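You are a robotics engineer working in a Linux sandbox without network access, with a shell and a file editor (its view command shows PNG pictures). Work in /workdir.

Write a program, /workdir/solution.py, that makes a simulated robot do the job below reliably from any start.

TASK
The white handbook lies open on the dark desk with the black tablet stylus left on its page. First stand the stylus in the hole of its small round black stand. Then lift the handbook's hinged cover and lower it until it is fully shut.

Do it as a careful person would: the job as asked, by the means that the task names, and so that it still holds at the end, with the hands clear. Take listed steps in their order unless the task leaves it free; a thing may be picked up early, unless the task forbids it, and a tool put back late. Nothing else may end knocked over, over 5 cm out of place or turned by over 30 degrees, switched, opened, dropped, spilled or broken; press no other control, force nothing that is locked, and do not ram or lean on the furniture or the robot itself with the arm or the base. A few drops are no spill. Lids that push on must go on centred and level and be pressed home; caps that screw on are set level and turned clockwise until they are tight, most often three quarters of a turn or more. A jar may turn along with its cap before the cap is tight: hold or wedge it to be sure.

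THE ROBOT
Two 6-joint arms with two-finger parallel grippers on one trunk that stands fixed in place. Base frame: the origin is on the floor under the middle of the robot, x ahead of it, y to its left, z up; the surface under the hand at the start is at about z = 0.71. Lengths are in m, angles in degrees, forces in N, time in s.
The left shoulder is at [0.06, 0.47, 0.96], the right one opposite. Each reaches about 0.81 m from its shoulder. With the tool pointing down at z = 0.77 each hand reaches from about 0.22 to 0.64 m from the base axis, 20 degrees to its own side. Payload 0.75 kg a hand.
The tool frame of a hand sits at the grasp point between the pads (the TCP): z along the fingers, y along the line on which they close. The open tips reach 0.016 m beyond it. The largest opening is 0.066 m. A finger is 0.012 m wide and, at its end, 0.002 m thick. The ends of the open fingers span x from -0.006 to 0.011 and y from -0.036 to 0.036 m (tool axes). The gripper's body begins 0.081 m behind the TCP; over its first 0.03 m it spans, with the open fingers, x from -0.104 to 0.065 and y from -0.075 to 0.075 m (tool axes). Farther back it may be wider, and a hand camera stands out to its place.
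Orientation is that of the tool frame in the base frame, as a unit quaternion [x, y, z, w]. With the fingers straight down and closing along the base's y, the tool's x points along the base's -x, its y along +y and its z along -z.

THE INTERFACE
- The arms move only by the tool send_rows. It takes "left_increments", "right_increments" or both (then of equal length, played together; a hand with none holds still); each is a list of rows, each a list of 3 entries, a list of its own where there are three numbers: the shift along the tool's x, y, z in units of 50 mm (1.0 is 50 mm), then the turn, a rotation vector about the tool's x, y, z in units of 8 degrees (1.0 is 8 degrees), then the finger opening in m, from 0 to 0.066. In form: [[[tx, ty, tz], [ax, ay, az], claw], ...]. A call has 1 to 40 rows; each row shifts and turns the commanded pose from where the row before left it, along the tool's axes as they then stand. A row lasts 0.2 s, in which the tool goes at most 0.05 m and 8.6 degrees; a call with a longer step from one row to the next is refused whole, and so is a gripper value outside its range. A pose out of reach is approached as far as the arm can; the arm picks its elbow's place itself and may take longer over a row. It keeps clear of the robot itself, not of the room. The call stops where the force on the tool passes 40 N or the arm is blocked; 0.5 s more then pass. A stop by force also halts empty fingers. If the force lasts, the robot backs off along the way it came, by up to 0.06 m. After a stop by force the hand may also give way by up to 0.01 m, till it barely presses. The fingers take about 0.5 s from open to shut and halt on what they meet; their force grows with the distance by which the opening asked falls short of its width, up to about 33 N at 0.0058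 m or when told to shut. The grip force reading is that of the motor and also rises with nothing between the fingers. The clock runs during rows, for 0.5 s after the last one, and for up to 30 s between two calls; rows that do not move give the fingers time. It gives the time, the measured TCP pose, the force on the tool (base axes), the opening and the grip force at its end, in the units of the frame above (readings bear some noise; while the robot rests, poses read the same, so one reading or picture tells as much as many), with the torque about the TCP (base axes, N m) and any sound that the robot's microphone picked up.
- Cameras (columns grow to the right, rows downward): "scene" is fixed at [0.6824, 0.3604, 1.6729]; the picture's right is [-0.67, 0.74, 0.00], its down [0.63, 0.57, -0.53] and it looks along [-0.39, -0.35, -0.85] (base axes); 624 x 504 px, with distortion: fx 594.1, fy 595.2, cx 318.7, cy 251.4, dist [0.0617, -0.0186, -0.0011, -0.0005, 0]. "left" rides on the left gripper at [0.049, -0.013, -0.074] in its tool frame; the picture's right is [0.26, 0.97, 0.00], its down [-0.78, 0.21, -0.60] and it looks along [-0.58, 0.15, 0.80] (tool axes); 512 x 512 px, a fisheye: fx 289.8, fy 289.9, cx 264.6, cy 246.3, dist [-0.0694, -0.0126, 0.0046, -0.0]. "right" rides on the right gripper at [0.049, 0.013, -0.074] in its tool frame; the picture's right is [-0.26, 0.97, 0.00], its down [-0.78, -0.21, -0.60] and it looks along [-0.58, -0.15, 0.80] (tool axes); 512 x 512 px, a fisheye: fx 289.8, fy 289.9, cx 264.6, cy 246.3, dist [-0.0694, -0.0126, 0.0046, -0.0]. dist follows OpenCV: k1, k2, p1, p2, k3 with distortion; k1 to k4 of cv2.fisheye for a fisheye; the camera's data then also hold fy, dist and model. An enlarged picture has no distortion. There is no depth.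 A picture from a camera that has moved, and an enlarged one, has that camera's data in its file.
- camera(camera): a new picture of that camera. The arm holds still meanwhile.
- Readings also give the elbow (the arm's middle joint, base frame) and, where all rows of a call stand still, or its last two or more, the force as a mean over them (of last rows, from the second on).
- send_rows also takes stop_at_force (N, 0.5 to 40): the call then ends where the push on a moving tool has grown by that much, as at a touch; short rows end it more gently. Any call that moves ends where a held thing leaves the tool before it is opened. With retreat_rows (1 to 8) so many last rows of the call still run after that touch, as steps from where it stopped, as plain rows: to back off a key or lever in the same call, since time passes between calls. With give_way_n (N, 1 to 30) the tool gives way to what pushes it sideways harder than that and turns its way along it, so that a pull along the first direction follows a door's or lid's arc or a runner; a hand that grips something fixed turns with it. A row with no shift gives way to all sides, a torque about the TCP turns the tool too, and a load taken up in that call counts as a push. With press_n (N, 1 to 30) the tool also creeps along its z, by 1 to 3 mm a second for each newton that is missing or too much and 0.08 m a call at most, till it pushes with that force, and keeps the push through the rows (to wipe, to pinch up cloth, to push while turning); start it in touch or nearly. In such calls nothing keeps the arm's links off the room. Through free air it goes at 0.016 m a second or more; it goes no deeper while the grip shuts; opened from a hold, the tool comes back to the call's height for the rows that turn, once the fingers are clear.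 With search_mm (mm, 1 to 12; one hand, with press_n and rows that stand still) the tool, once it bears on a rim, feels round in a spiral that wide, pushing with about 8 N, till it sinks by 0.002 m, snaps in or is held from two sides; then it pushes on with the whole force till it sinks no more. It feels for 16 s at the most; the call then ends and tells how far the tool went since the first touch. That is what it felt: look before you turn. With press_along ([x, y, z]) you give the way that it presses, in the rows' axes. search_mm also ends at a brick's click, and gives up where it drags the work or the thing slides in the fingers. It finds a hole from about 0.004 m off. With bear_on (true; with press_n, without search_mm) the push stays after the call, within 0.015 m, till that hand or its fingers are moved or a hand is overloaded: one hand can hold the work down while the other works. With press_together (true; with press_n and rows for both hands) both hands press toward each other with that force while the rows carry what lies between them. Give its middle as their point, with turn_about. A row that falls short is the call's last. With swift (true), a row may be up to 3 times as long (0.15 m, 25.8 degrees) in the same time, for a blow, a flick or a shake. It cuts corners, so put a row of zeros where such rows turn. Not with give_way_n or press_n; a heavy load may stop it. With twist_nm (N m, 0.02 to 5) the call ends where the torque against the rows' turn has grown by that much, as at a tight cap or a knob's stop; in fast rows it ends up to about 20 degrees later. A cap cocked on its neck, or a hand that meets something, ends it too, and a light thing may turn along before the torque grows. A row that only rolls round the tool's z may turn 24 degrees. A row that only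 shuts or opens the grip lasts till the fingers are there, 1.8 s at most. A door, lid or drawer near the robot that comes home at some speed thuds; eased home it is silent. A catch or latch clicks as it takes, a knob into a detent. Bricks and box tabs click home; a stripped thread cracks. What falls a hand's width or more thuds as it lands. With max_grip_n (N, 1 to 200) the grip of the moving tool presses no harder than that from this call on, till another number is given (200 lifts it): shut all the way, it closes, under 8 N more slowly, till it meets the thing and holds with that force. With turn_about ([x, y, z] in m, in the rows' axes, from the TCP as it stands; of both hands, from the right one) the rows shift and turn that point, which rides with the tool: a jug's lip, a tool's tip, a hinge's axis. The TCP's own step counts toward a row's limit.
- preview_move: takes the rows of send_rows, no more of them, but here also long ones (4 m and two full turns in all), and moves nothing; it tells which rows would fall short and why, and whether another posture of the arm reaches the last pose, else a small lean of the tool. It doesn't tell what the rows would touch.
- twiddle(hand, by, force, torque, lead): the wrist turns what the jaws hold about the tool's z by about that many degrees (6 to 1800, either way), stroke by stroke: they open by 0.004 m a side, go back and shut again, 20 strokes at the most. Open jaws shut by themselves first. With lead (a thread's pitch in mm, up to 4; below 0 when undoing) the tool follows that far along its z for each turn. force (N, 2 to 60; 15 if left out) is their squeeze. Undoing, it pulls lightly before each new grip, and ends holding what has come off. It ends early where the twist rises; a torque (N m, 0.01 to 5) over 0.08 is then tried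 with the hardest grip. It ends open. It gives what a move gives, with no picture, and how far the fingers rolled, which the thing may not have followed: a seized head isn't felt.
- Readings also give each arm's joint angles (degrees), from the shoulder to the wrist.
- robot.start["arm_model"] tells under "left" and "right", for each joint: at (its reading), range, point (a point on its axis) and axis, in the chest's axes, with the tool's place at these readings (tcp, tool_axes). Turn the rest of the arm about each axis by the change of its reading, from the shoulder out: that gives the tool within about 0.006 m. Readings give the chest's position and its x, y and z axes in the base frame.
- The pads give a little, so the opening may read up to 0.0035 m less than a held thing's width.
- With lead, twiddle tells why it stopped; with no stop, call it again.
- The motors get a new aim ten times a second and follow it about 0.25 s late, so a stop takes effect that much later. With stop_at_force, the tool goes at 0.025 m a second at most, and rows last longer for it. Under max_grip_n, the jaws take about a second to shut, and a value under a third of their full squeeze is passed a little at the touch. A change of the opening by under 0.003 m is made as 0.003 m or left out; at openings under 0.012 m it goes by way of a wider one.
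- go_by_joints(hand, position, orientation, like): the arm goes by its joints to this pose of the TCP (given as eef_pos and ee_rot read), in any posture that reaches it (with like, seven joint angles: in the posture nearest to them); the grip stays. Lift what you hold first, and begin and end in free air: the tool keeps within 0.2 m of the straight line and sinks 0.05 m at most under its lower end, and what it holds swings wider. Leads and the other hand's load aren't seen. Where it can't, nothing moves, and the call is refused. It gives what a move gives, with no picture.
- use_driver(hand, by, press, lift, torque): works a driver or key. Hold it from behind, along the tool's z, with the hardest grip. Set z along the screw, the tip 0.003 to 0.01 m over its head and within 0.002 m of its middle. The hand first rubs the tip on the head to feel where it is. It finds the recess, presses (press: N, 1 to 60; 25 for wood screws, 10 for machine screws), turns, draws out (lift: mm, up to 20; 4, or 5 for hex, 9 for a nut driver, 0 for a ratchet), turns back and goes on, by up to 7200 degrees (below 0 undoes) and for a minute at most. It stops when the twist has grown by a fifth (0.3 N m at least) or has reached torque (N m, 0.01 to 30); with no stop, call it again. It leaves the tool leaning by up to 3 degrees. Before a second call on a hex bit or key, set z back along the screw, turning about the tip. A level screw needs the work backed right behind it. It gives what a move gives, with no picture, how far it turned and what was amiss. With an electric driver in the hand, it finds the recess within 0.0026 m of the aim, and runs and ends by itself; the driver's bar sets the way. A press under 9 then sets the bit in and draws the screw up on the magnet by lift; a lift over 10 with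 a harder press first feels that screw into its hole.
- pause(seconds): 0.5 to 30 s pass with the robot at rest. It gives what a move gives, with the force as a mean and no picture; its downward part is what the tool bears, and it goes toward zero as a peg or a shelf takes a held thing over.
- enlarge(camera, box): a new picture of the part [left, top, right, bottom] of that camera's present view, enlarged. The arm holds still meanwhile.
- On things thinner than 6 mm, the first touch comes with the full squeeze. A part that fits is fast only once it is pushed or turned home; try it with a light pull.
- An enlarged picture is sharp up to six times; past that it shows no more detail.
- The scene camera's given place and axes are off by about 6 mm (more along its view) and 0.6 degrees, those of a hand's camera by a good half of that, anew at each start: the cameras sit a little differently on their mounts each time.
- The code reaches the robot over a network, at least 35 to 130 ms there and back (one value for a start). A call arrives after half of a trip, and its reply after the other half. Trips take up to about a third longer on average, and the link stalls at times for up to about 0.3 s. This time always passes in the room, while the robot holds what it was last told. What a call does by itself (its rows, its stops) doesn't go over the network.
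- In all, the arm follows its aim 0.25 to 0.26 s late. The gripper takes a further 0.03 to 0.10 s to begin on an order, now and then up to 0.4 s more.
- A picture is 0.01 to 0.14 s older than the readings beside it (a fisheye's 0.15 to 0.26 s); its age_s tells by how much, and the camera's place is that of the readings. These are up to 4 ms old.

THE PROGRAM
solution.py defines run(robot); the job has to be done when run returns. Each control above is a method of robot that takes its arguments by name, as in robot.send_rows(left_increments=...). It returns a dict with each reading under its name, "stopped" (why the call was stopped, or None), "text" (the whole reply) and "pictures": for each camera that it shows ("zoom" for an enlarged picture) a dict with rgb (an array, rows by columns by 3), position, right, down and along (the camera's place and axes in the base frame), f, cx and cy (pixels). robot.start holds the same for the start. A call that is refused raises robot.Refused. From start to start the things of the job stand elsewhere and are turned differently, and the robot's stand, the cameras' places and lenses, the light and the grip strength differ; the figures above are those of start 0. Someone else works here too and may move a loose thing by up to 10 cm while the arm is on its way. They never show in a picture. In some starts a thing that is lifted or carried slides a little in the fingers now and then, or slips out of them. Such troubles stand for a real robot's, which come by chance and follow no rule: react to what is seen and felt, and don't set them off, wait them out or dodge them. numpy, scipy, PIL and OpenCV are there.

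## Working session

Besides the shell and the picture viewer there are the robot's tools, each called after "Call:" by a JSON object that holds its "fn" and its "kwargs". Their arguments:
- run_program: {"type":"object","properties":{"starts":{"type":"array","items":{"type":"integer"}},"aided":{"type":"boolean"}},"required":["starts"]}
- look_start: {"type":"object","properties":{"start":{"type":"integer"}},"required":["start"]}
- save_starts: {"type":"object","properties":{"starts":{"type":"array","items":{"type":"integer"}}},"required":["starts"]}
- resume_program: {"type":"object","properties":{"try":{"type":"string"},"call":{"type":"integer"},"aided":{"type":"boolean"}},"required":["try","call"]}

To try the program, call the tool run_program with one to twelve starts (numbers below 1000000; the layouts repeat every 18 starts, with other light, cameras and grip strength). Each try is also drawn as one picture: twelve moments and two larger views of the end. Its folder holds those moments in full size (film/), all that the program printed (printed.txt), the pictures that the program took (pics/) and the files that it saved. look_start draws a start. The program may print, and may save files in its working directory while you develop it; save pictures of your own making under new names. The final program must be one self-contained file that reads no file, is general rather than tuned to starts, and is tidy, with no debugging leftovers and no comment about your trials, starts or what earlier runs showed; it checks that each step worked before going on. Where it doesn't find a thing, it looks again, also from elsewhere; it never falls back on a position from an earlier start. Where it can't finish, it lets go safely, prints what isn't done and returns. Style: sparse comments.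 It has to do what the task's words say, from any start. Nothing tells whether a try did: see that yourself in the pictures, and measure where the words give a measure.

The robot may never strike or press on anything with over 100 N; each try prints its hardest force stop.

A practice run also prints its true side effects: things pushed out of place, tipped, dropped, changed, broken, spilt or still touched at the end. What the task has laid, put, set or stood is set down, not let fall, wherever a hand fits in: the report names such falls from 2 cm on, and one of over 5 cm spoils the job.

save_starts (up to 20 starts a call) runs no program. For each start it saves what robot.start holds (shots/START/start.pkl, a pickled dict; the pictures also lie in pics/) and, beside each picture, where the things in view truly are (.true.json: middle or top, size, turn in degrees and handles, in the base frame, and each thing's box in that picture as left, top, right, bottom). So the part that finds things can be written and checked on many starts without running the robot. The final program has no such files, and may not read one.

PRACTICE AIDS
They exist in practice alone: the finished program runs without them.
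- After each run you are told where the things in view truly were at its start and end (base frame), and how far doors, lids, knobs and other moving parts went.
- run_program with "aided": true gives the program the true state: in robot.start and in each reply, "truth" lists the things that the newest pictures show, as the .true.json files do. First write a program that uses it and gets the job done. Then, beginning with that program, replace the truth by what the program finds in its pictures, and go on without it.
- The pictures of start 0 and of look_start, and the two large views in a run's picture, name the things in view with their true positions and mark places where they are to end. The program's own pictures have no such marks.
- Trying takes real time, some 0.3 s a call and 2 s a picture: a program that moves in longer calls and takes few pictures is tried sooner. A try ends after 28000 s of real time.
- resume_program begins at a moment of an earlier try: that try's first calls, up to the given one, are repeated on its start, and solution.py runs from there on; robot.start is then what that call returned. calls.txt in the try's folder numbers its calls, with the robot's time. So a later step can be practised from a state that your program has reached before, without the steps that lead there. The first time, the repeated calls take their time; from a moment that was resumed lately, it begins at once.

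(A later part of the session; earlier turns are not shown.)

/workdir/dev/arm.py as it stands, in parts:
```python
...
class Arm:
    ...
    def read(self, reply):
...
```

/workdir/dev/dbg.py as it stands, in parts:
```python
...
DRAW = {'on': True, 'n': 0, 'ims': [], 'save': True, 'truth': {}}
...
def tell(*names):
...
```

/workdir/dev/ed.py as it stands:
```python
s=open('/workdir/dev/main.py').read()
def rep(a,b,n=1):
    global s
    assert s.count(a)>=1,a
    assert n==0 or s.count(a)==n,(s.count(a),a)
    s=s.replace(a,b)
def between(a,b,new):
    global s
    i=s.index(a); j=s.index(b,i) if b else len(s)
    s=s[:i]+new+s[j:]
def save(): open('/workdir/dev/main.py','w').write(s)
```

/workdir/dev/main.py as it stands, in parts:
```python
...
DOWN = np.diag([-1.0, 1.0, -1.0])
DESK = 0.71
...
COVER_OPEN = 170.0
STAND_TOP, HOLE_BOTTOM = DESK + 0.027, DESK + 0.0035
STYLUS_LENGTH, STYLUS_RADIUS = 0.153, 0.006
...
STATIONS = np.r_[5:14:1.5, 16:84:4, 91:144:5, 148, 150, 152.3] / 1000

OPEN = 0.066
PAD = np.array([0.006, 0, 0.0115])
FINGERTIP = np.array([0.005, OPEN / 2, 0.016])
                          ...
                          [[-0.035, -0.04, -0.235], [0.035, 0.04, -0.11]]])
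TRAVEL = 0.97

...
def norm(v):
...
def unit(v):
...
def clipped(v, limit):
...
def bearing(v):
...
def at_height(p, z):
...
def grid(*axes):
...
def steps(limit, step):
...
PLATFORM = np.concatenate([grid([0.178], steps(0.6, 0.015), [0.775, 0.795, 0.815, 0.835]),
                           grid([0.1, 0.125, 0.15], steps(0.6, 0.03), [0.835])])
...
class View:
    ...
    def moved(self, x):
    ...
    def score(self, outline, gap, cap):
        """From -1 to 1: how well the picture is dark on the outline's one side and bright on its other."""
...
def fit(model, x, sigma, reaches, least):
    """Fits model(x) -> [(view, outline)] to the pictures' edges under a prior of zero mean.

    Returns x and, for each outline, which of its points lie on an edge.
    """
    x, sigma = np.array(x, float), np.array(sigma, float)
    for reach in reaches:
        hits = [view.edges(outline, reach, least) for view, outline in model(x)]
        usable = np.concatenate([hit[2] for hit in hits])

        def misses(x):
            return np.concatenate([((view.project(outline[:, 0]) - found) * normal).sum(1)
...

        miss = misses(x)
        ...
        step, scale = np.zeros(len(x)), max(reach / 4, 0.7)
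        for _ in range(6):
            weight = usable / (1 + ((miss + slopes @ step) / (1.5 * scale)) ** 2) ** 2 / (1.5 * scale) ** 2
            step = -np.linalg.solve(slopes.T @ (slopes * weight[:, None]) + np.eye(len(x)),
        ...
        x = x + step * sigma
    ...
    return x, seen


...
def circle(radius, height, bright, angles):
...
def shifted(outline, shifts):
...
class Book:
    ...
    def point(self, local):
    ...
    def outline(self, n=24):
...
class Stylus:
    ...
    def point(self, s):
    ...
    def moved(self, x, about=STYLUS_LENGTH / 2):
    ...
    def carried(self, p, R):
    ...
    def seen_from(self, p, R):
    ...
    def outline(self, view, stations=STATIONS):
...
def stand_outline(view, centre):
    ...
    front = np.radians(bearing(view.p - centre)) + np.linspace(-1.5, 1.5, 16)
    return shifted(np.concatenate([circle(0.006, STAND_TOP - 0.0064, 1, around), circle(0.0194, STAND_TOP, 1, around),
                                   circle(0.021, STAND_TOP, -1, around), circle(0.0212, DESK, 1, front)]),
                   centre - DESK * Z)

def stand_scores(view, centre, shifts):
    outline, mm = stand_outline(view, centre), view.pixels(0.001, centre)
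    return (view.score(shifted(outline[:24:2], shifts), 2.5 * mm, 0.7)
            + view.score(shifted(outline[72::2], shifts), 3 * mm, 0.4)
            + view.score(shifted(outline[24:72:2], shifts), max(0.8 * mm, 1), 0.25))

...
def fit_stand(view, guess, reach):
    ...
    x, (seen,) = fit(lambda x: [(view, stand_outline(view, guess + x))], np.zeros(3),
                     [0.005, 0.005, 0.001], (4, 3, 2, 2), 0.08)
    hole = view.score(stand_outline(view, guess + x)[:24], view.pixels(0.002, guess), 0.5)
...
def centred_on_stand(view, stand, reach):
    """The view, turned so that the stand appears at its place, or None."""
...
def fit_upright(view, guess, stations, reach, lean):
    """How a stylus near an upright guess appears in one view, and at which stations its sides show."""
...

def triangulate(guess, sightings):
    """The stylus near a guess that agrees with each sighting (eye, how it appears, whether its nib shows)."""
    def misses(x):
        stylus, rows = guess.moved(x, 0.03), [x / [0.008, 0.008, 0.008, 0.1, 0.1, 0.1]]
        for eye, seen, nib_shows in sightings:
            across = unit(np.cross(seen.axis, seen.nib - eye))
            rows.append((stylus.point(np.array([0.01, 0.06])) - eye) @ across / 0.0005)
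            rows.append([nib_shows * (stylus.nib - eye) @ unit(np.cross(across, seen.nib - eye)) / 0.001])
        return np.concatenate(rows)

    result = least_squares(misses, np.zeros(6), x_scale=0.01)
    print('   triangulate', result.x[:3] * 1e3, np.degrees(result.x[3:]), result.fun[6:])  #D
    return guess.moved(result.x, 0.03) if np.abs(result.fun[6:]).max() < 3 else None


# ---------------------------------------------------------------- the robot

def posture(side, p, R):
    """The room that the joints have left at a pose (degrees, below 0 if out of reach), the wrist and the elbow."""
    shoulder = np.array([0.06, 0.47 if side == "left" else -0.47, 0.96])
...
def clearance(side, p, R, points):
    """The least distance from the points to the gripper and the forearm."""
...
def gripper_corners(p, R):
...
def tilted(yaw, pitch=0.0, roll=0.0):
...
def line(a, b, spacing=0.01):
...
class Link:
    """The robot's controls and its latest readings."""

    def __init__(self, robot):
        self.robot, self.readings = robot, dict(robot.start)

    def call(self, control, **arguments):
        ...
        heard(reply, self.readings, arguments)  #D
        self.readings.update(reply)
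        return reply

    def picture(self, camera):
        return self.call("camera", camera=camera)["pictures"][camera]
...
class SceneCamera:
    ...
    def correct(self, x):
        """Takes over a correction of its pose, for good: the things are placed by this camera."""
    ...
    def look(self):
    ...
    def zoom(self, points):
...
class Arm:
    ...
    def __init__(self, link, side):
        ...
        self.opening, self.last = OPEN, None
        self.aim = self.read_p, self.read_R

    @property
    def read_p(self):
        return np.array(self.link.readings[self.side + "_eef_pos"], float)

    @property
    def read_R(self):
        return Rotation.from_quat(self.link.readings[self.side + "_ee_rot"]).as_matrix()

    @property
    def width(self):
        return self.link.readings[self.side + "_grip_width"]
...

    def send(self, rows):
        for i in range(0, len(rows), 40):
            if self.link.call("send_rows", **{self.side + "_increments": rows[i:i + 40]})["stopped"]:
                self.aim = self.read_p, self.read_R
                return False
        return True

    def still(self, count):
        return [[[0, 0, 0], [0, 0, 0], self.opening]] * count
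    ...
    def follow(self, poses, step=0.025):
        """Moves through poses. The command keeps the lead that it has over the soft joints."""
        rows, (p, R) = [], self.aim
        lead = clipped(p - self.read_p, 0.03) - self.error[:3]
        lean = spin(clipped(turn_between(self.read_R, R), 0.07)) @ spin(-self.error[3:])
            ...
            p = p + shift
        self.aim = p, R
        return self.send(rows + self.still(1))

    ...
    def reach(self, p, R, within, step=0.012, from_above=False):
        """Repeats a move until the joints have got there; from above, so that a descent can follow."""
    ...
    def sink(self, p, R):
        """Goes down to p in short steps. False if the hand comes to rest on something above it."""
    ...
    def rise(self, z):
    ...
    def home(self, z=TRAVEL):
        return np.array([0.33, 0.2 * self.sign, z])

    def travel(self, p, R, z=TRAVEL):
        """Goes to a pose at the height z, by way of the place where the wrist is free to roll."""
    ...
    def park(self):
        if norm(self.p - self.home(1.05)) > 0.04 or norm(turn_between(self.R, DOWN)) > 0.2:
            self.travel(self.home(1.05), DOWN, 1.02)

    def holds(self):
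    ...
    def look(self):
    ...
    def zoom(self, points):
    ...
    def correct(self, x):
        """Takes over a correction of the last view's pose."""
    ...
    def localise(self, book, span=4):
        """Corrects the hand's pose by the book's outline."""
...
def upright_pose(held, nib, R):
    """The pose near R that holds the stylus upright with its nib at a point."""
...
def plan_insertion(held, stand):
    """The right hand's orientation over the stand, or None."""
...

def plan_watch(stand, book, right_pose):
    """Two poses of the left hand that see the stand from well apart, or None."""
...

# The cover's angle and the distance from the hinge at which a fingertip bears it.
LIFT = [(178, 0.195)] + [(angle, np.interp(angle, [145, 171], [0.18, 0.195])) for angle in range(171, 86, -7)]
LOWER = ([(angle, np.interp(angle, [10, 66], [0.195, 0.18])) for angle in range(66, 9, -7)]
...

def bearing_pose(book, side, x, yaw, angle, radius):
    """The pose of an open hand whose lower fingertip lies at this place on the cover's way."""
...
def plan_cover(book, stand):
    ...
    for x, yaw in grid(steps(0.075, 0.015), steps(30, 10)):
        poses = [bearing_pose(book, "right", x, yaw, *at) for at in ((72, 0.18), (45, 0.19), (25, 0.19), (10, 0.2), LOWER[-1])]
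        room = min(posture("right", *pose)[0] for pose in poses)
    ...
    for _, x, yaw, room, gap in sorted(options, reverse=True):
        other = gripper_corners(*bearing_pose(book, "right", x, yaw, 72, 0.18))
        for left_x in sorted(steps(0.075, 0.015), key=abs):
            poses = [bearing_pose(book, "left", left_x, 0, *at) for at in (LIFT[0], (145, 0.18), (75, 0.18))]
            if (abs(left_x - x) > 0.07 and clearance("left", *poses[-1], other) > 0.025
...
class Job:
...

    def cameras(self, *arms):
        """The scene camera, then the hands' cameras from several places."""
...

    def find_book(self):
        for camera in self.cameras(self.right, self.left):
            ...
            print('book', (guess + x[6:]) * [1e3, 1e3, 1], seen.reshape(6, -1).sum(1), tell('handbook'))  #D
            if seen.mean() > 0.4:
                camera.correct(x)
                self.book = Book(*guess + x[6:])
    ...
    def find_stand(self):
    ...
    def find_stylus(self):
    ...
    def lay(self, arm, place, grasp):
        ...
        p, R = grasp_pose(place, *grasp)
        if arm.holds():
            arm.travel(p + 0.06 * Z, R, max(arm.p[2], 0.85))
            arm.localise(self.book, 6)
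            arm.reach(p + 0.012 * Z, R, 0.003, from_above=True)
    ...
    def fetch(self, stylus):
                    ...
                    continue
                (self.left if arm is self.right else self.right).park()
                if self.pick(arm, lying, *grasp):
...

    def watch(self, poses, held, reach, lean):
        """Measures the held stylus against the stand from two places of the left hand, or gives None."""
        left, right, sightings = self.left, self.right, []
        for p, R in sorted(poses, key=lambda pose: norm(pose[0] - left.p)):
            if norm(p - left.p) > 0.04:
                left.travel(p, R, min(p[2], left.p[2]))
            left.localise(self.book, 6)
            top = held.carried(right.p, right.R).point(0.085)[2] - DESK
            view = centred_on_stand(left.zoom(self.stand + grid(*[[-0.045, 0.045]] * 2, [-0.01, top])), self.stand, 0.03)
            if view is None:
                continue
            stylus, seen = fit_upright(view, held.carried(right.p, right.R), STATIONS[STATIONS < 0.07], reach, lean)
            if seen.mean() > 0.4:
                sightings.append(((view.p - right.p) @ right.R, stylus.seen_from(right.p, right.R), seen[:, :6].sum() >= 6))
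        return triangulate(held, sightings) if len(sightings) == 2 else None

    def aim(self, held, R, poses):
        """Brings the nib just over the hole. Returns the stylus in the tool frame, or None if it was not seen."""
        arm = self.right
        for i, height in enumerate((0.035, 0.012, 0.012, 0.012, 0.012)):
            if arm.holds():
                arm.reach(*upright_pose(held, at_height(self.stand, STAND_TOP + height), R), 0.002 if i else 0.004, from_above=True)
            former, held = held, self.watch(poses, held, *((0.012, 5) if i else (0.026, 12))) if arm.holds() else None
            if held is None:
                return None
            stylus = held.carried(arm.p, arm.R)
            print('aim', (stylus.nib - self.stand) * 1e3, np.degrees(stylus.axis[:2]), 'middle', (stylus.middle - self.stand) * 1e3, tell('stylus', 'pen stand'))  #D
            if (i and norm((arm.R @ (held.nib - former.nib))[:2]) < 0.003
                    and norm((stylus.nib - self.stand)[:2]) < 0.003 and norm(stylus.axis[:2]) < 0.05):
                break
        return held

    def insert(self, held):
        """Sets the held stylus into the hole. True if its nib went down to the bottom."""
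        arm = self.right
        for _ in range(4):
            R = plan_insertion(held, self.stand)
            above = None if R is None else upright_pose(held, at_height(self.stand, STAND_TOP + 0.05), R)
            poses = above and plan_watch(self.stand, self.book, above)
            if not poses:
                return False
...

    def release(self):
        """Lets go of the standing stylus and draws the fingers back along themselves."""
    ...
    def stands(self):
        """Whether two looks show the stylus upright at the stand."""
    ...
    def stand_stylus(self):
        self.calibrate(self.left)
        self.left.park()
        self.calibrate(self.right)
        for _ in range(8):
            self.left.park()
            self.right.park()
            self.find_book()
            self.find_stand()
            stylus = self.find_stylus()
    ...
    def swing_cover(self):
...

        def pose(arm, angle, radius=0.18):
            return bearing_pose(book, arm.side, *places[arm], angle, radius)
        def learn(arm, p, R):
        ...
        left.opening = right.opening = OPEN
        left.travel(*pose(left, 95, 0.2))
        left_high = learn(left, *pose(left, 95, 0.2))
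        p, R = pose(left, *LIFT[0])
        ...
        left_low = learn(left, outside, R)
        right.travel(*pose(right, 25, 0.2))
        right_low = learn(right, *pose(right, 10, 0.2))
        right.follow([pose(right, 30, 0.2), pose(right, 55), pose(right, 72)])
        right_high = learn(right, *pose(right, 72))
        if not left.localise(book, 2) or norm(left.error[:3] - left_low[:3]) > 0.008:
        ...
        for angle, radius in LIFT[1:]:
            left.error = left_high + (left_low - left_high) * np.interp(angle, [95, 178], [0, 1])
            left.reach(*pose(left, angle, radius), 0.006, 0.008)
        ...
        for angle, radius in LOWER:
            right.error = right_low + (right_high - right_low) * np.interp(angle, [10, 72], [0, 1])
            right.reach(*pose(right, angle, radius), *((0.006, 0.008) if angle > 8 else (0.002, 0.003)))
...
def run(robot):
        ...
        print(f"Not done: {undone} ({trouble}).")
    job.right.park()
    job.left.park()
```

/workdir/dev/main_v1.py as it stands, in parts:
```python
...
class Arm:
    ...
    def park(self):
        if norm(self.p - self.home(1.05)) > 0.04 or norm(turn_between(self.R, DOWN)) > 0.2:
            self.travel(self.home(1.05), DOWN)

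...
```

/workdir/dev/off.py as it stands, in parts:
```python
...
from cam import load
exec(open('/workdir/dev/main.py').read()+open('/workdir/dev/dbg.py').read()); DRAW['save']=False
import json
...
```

View /tmp/m.png

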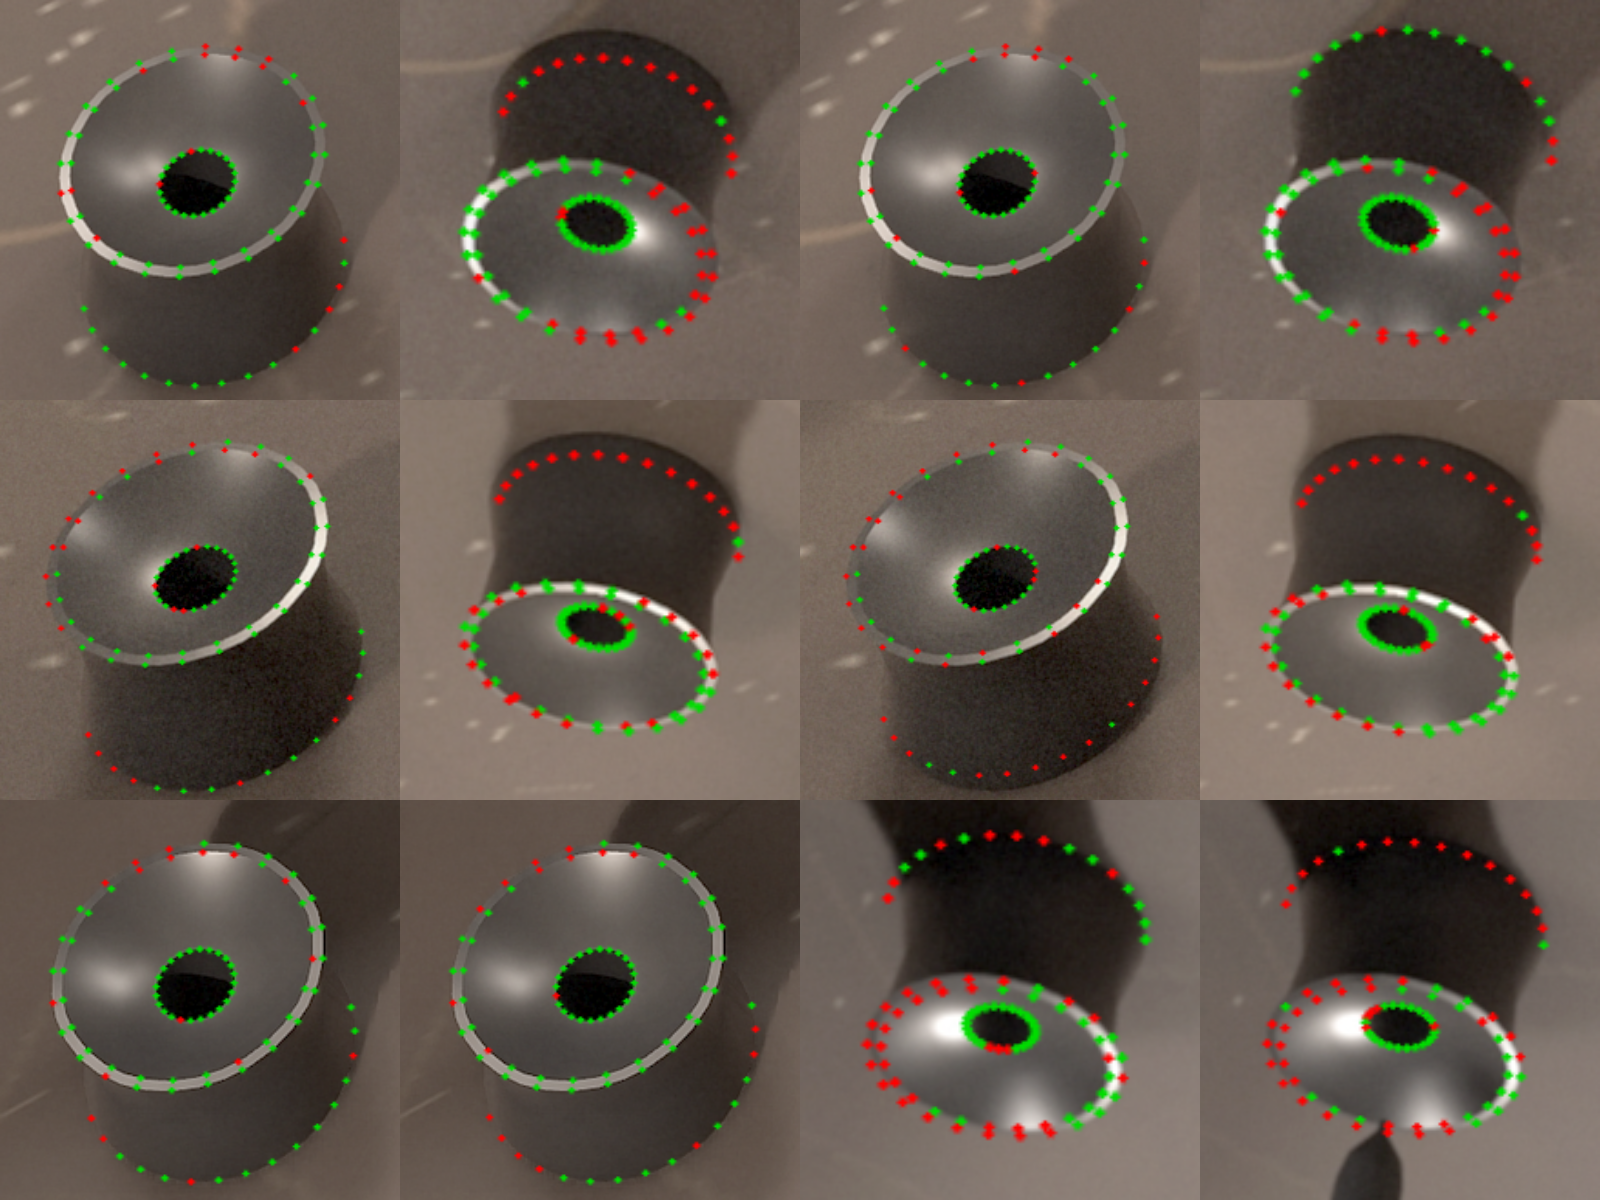

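```bash
cd /workdir; python3 - <<'EOF'
exec(open('/workdir/dev/ed.py').read())
rep("STAND_TOP, HOLE_BOTTOM = DESK + 0.027, DESK + 0.0035","STAND_TOP, HOLE_BOTTOM = DESK + 0.03, DESK + 0.0035")
rep("circle(0.006, STAND_TOP - 0.0064, 1, around)","circle(0.006, STAND_TOP - 0.0066, 1, around)")
rep("circle(0.0212, DESK, 1, front)","circle(0.0216, DESK, 1, front)")
rep("TRAVEL = 0.97","TRAVEL = 1.0")
rep('''    return (view.score(shifted(outline[:24:2], shifts), 2.5 * mm, 0.7)
''','''    return (view.score(shifted(outline[:24:2], shifts), 2.5 * mm, 0.7)
            + view.score(shifted(outline[1:24:2], shifts), max(0.8 * mm, 1), 0.7) / 2
''')
rep("[0.005, 0.005, 0.001], (4, 3, 2, 2), 0.08)","[0.005, 0.005, 0.001], (5, 4, 3, 2, 2), 0.08)")
# link and aims
rep('''    """The robot's controls and its latest readings."""

    def __init__(self, robot):
        self.robot, self.readings = robot, dict(robot.start)
''','''    """The robot's controls, its latest readings and the poses that the arms were last told."""

    def __init__(self, robot):
        self.robot, self.readings = robot, dict(robot.start)
        self.commands = {side: self.pose(side) for side in SIDES}

    def pose(self, side):
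        return (np.array(self.readings[side + "_eef_pos"], float),
                Rotation.from_quat(self.readings[side + "_ee_rot"]).as_matrix())
''')
rep('''        self.readings.update(reply)
''','''        self.readings.update(reply)
        if reply["stopped"]:
            self.commands = {side: self.pose(side) for side in SIDES}
''')
rep("OPEN = 0.066\n",'SIDES = ("left", "right")\nOPEN = 0.066\n')
between("        self.aim = self.read_p, self.read_R\n\n    @property\n    def read_p","    @property\n    def width",'''
    @property
    def read_p(self):
        return self.link.pose(self.side)[0]

    @property
    def read_R(self):
        return self.link.pose(self.side)[1]

''')
between("    def send(self, rows):","    def still(self",'''    def send(self, rows):
        """False if the robot stopped on the way."""
        return not any(self.link.call("send_rows", **{self.side + "_increments": rows[i:i + 40]})["stopped"]
                       for i in range(0, len(rows), 40))

''')
rep("rows, (p, R) = [], self.aim","rows, (p, R) = [], self.link.commands[self.side]")
rep("        self.aim = p, R\n","        self.link.commands[self.side] = p, R\n")
rep("clipped(p - self.read_p, 0.03)","clipped(p - self.read_p, 0.035)")
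rep("np.array([0.33, 0.2 * self.sign, z])","np.array([0.33, 0.25 * self.sign, z])")
rep("self.travel(self.home(1.05), DOWN, 1.02)","self.travel(self.home(1.05), DOWN)")
between("def plan_watch(","# The cover's angle and",'''def plan_watch(stand, book, right_pose, scene):
    """Poses of the left hand that see the stand from other sides than the scene camera, best first."""
    nib, other, options = at_height(stand, STAND_TOP + 0.03), gripper_corners(*right_pose), []
    for x, y, z in grid(steps(0.14, 0.07), [-0.04, 0, 0.05, 0.1], [0.9, 0.96, 1.02]):
        p = book.point([x, y, z])
        slant = np.degrees(np.arctan2(norm((p - nib)[:2]) + 0.07, z + 0.04 - nib[2]))
        R = tilted(bearing(nib - p), -np.clip(slant - 40, 0, 30))
        eye = p + R @ [0.049, -0.013, -0.074]
        if (posture("left", p, R)[0] > 10 and clearance("left", p, R, PLATFORM) > 0.04
                and clearance("left", p, R, other) > 0.08 and clearance("right", *right_pose, line(nib, eye)[3:]) > 0.01):
            sight = unit(eye - nib)
            worth = (min(np.arccos(unit(at_height(eye - nib, 0)) @ unit(at_height(scene - nib, 0))), 0.9)
                     + 2 * min(sight[2], 0.72) - 0.5 * norm(eye - nib) - (clearance("left", p, R, line(nib, scene)) < 0.03))
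            options.append((worth, p, R, sight))
    chosen = []
    for _, p, R, sight in sorted(options, key=lambda option: -option[0]):
        if all(sight @ former[2] < np.cos(0.25) for former in chosen):
            chosen.append((p, R, sight))
    return [pose[:2] for pose in chosen[:4]]


''')
between("LIFT = [","def bearing_pose",'''LIFT = [(178, 0.195)] + [(angle, 0.192) for angle in range(171, 86, -7)]
WAIT = (72, 0.198)
LOWER = ([(angle, 0.197) for angle in range(66, 9, -7)]
         + [(6, 0.197), (3.5, 0.2), (2, 0.205), (1, 0.211), (0.4, 0.216), (0.2, 0.222), (0.2, 0.23), (0.4, 0.24)])


''')
rep("((72, 0.18), (45, 0.19), (25, 0.19), (10, 0.2), LOWER[-1])","[WAIT] + LOWER[::3] + LOWER[-1:]")
rep('''x, yaw, 72, 0.18))''','''x, yaw, *WAIT))''')
rep("(LIFT[0], (145, 0.18), (75, 0.18))","LIFT[::4] + [(75, 0.192)]")
between("    def cameras(self","    def find_book",'''    def other(self, arm):
        return self.left if arm is self.right else self.right

    def cameras(self, *arms):
        """The scene camera, then the hands' cameras from several places."""
        yield self.scene
        for arm in arms:
            for x, y, R in LOOKOUTS[arm.side]:
                p, other = self.book.point([x, y, TRAVEL]), self.other(arm)
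                if posture(arm.side, p, R)[0] > 5 and clearance(arm.side, p, R, gripper_corners(other.p, other.R)) > 0.05:
                    arm.travel(p, R)
                    arm.localise(self.book, 6)
                    yield arm
            arm.park()
        yield self.scene

    def park(self):
        self.left.park()
        self.right.park()

''')
rep("# The cover's angle and",'''LOOKOUTS = {"right": [(-0.03, -0.05, DOWN), (-0.02, -0.28, DOWN)],
            "left": [(-0.08, 0.05, tilted(-85, -10)), (0.05, 0.1, tilted(-100, -12)), (-0.03, 0.1, DOWN)]}
# The cover's angle and''')
rep("            if seen.mean() > 0.4:\n                camera.correct(x)","            if (seen.reshape(6, -1).sum(1) >= 10).sum() >= 3:\n                camera.correct(x)")
rep("(self.left if arm is self.right else self.right).park()","self.other(arm).park()")
rep('''        if arm.holds():
            arm.travel(p + 0.06 * Z''','''        if arm.holds():
            self.other(arm).park()
            arm.travel(p + 0.06 * Z''')
between("    def watch(self","    def release(self",'''    def watch(self, poses, held, reach, lean):
        """Measures the held stylus against the stand with the scene camera and the left hand's, or gives None."""
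        left, right, sightings = self.left, self.right, []
        stations = STATIONS[STATIONS < min(-held.nib @ held.axis - 0.008, 0.055)]
        for i, pose in enumerate([None] + poses):
            if pose is None:
                self.scene.look()
            else:
                if norm(pose[0] - left.p) > 0.04:
                    left.travel(*pose, min(pose[0][2], left.p[2]))
                left.localise(self.book, 6)
            guess = held.carried(right.p, right.R)
            around = self.stand + grid(*[[-0.05, 0.05]] * 2, [-0.01, guess.point(0.07)[2] - DESK])
            view = centred_on_stand((left if pose else self.scene).zoom(around), self.stand, 0.03)
            if view is None:
                continue
            stylus, seen = fit_upright(view, guess, stations, reach, lean)
            if seen.mean() < 0.45:
                continue
            sighting = (view.p - right.p) @ right.R, stylus.seen_from(right.p, right.R), seen[:, :6].sum() >= 6
            for former in sightings:
                measured = triangulate(held, [former, sighting])
                if measured:
                    poses.insert(0, poses.pop(i - 1))
                    return measured
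            sightings.append(sighting)
        return None

    def aim(self, held, R, poses):
        """Brings the nib over the hole. Returns the stylus in the tool frame, or None if that failed."""
        arm = self.right
        for i, height in enumerate((0.036, 0.026, 0.026, 0.026, 0.026)):
            if arm.holds():
                arm.reach(*upright_pose(held, at_height(self.stand, STAND_TOP + height), R), 0.003, from_above=True)
            former, held = held, self.watch(poses, held, *((0.014, 6) if i else (0.03, 14))) if arm.holds() else None
            if held is None:
                break
            stylus = held.carried(arm.p, arm.R)
            print('aim', (stylus.nib - self.stand) * 1e3, np.degrees(stylus.axis[:2]), 'middle', (stylus.middle - self.stand) * 1e3, tell('stylus', 'pen stand'))  #D
            if (i and norm((arm.R @ (held.nib - former.nib))[:2]) < 0.003
                    and norm((stylus.nib - self.stand)[:2]) < 0.005 and norm(stylus.axis[:2]) < 0.06):
                return held
        return None

    def insert(self, held):
        """Sets the held stylus into the hole. True if its nib went down to the bottom."""
        arm = self.right
        for _ in range(3):
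            R = plan_insertion(held, self.stand)
            if R is None:
                return False
            above = upright_pose(held, at_height(self.stand, STAND_TOP + 0.05), R)
            self.left.park()
            arm.travel(*above, above[0][2])
            arm.localise(self.book, 8)
            aimed = self.aim(held, R, plan_watch(self.stand, self.book, above, self.scene.last.p))
            if not arm.holds():
                return False
            if aimed is None:
                arm.rise(above[0][2] + 0.02)
                self.find_stand()
                continue
            held = aimed
            arm.reach(*upright_pose(held, at_height(self.stand, STAND_TOP + 0.008), R), 0.002, from_above=True)
            arm.sink(*upright_pose(held, at_height(self.stand, HOLE_BOTTOM - 0.008), R))
            print('sunk', (held.carried(arm.p, arm.R).nib - self.stand) * 1e3, arm.width, tell('stylus', 'pen stand'))  #D
            if held.carried(arm.p, arm.R).nib[2] < HOLE_BOTTOM + 0.013 or not arm.holds():
                return True
        return False

''')
rep('''    result = least_squares(misses, np.zeros(6), x_scale=0.01)
''','''    sights = [unit(at_height(np.cross(seen.axis, seen.nib - eye), 0)) for eye, seen, _ in sightings]
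    result = least_squares(misses, np.zeros(6), x_scale=0.01)
''')
between("def triangulate(","# ---------------------------------------------------------------- the robot",'''def triangulate(guess, sightings):
    """The stylus near a guess that agrees with two sightings (eye, how it appears, whether its nib shows), or None."""
    normals = [unit(np.cross(seen.axis, seen.nib - eye)) for eye, seen, _ in sightings]

    def misses(x):
        stylus, rows = guess.moved(x, 0.03), [x / [0.008, 0.008, 0.008, 0.1, 0.1, 0.1]]
        for (eye, seen, nib_shows), normal in zip(sightings, normals):
            rows.append((stylus.point(np.array([0.01, 0.05])) - eye) @ normal / 0.0005)
            rows.append([nib_shows * (stylus.nib - eye) @ unit(np.cross(normal, seen.nib - eye)) / 0.001])
        return np.concatenate(rows)

    result = least_squares(misses, np.zeros(6), x_scale=0.01)
    print('   triangulate', result.x[:3] * 1e3, np.degrees(result.x[3:]), result.fun[6:], round(norm(np.cross(*normals)), 2))  #D
    if norm(np.cross(*normals)) > 0.3 and any(nib for *_, nib in sightings) and np.abs(result.fun[6:]).max() < 3:
        return guess.moved(result.x, 0.03)
    return None


''')
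rep('''            self.left.park()
            self.right.park()
            self.find_book()
            self.find_stand()
            stylus = self.find_stylus()
            self.left.park()
''','''            self.park()
            self.find_book()
            self.find_stand()
            stylus = self.find_stylus()
            self.left.park()
''')
rep('''            self.right.park()
            if self.stands():''','''            self.park()
            if self.stands():''')
rep("for _ in range(8):\n            self.park()","for _ in range(6):\n            self.park()")
rep("def pose(arm, angle, radius=0.18):","def pose(arm, angle, radius=0.197):")
rep('''        left.travel(*pose(left, 95, 0.2))
        left_high = learn(left, *pose(left, 95, 0.2))''','''        left.travel(*pose(left, 115))
        left_high = learn(left, *pose(left, 115))''')
rep("np.interp(angle, [95, 178], [0, 1])","np.interp(angle, [115, 178], [0, 1])")
rep('''        right.travel(*pose(right, 25, 0.2))
        right_low = learn(right, *pose(right, 10, 0.2))
        right.follow([pose(right, 30, 0.2), pose(right, 55), pose(right, 72)])
        right_high = learn(right, *pose(right, 72))''','''        right.travel(*pose(right, 25))
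        right_low = learn(right, *pose(right, 10))
        right.follow([pose(right, 30), pose(right, 55), pose(right, *WAIT)])
        right_high = learn(right, *pose(right, *WAIT))''')
rep("np.interp(angle, [10, 72], [0, 1])","np.interp(angle, [10, WAIT[0]], [0, 1])")
rep('''            self.right.park()
            self.left.park()
            state = "unclear"''','''            self.park()
            state = "unclear"''')
rep('''    job.right.park()
    job.left.park()
''','''    job.park()
''')
save()
d=open('/workdir/dev/dbg.py').read()
if 'LOG' not in d:
    d+='''
import builtins
LOG = []
def print(*a, end=chr(10)):
    if not DRAW['save'] or (a and str(a[0]).startswith(('Not done', 'STOPPED', 'NOTE'))): builtins.print(*a, end=end)
    if DRAW['save']:
        with open('log.txt', 'a') as f: builtins.print(*a, end=end, file=f)
'''
open('/workdir/dev/dbg.py','w').write(d)
EOF
grep -n "sights = " dev/main.py; sed -n '/    def swing_cover/,/^def run/p' dev/main.py
```

```text
    def swing_cover(self):
        """The left hand lifts the cover over the upright, the right one takes it and eases it down."""
        left, right, book = self.left, self.right, self.book
        plan = plan_cover(book, self.stand)
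        if plan is None:
            raise Unfinished("there is no room to shut the cover")
        places = dict(zip((left, right), plan))

        def pose(arm, angle, radius=0.197):
            return bearing_pose(book, arm.side, *places[arm], angle, radius)

        def learn(arm, p, R):
            arm.localise(book, 8)
            arm.reach(p, R, 0.004, 0.02)
            arm.localise(book, 2)
            return arm.error

        # The open book is the only landmark, so the errors at both ends of each way are taken beforehand.
        left.opening = right.opening = OPEN
        left.travel(*pose(left, 115))
        left_high = learn(left, *pose(left, 115))
        p, R = pose(left, *LIFT[0])
        outside = p - 0.06 * R[:, 2]
        left.travel(outside + 0.06 * Z, R)
        left_low = learn(left, outside, R)
        right.travel(*pose(right, 25))
        right_low = learn(right, *pose(right, 10))
        right.follow([pose(right, 30), pose(right, 55), pose(right, *WAIT)])
        right_high = learn(right, *pose(right, *WAIT))
        if not left.localise(book, 2) or norm(left.error[:3] - left_low[:3]) > 0.008:
            return
        if not all(left.reach(p - back * R[:, 2], R, 0.004, 0.008) for back in (0.04, 0.02, 0)):
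            return
        for angle, radius in LIFT[1:]:
            left.error = left_high + (left_low - left_high) * np.interp(angle, [115, 178], [0, 1])
            left.reach(*pose(left, angle, radius), 0.006, 0.008)
            print('lift', angle, (pose(left, angle, radius)[0] - left.p) * 1e3, tell('handbook cover'))  #D
        if self.cover_state(self.scene) == "open":
            return
        for arm, angle in ((left, 83), (left, 78), (right, 67), (left, 73)):
            arm.reach(*pose(arm, angle), 0.004, 0.005)
            print('over', arm.side, angle, tell('handbook cover'))  #D
        left.go(*pose(left, 105, 0.24))
        for angle, radius in LOWER:
            right.error = right_low + (right_high - right_low) * np.interp(angle, [10, WAIT[0]], [0, 1])
            right.reach(*pose(right, angle, radius), *((0.006, 0.008) if angle > 8 else (0.002, 0.003)))
            print('lower', angle, (pose(right, angle, radius)[0] - right.p) * 1e3, tell('handbook cover'))  #D

    def shut_cover(self):
        for attempt in range(4):
            self.park()
            state = "unclear"
            for camera in self.cameras(self.left):
                state = self.cover_state(camera)
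                if state != "unclear":
                    break
            if state == "shut":
                return
            if attempt < 3:
                self.find_book()
                self.swing_cover()
        raise Unfinished("the cover is not shut")


def run(robot):
```

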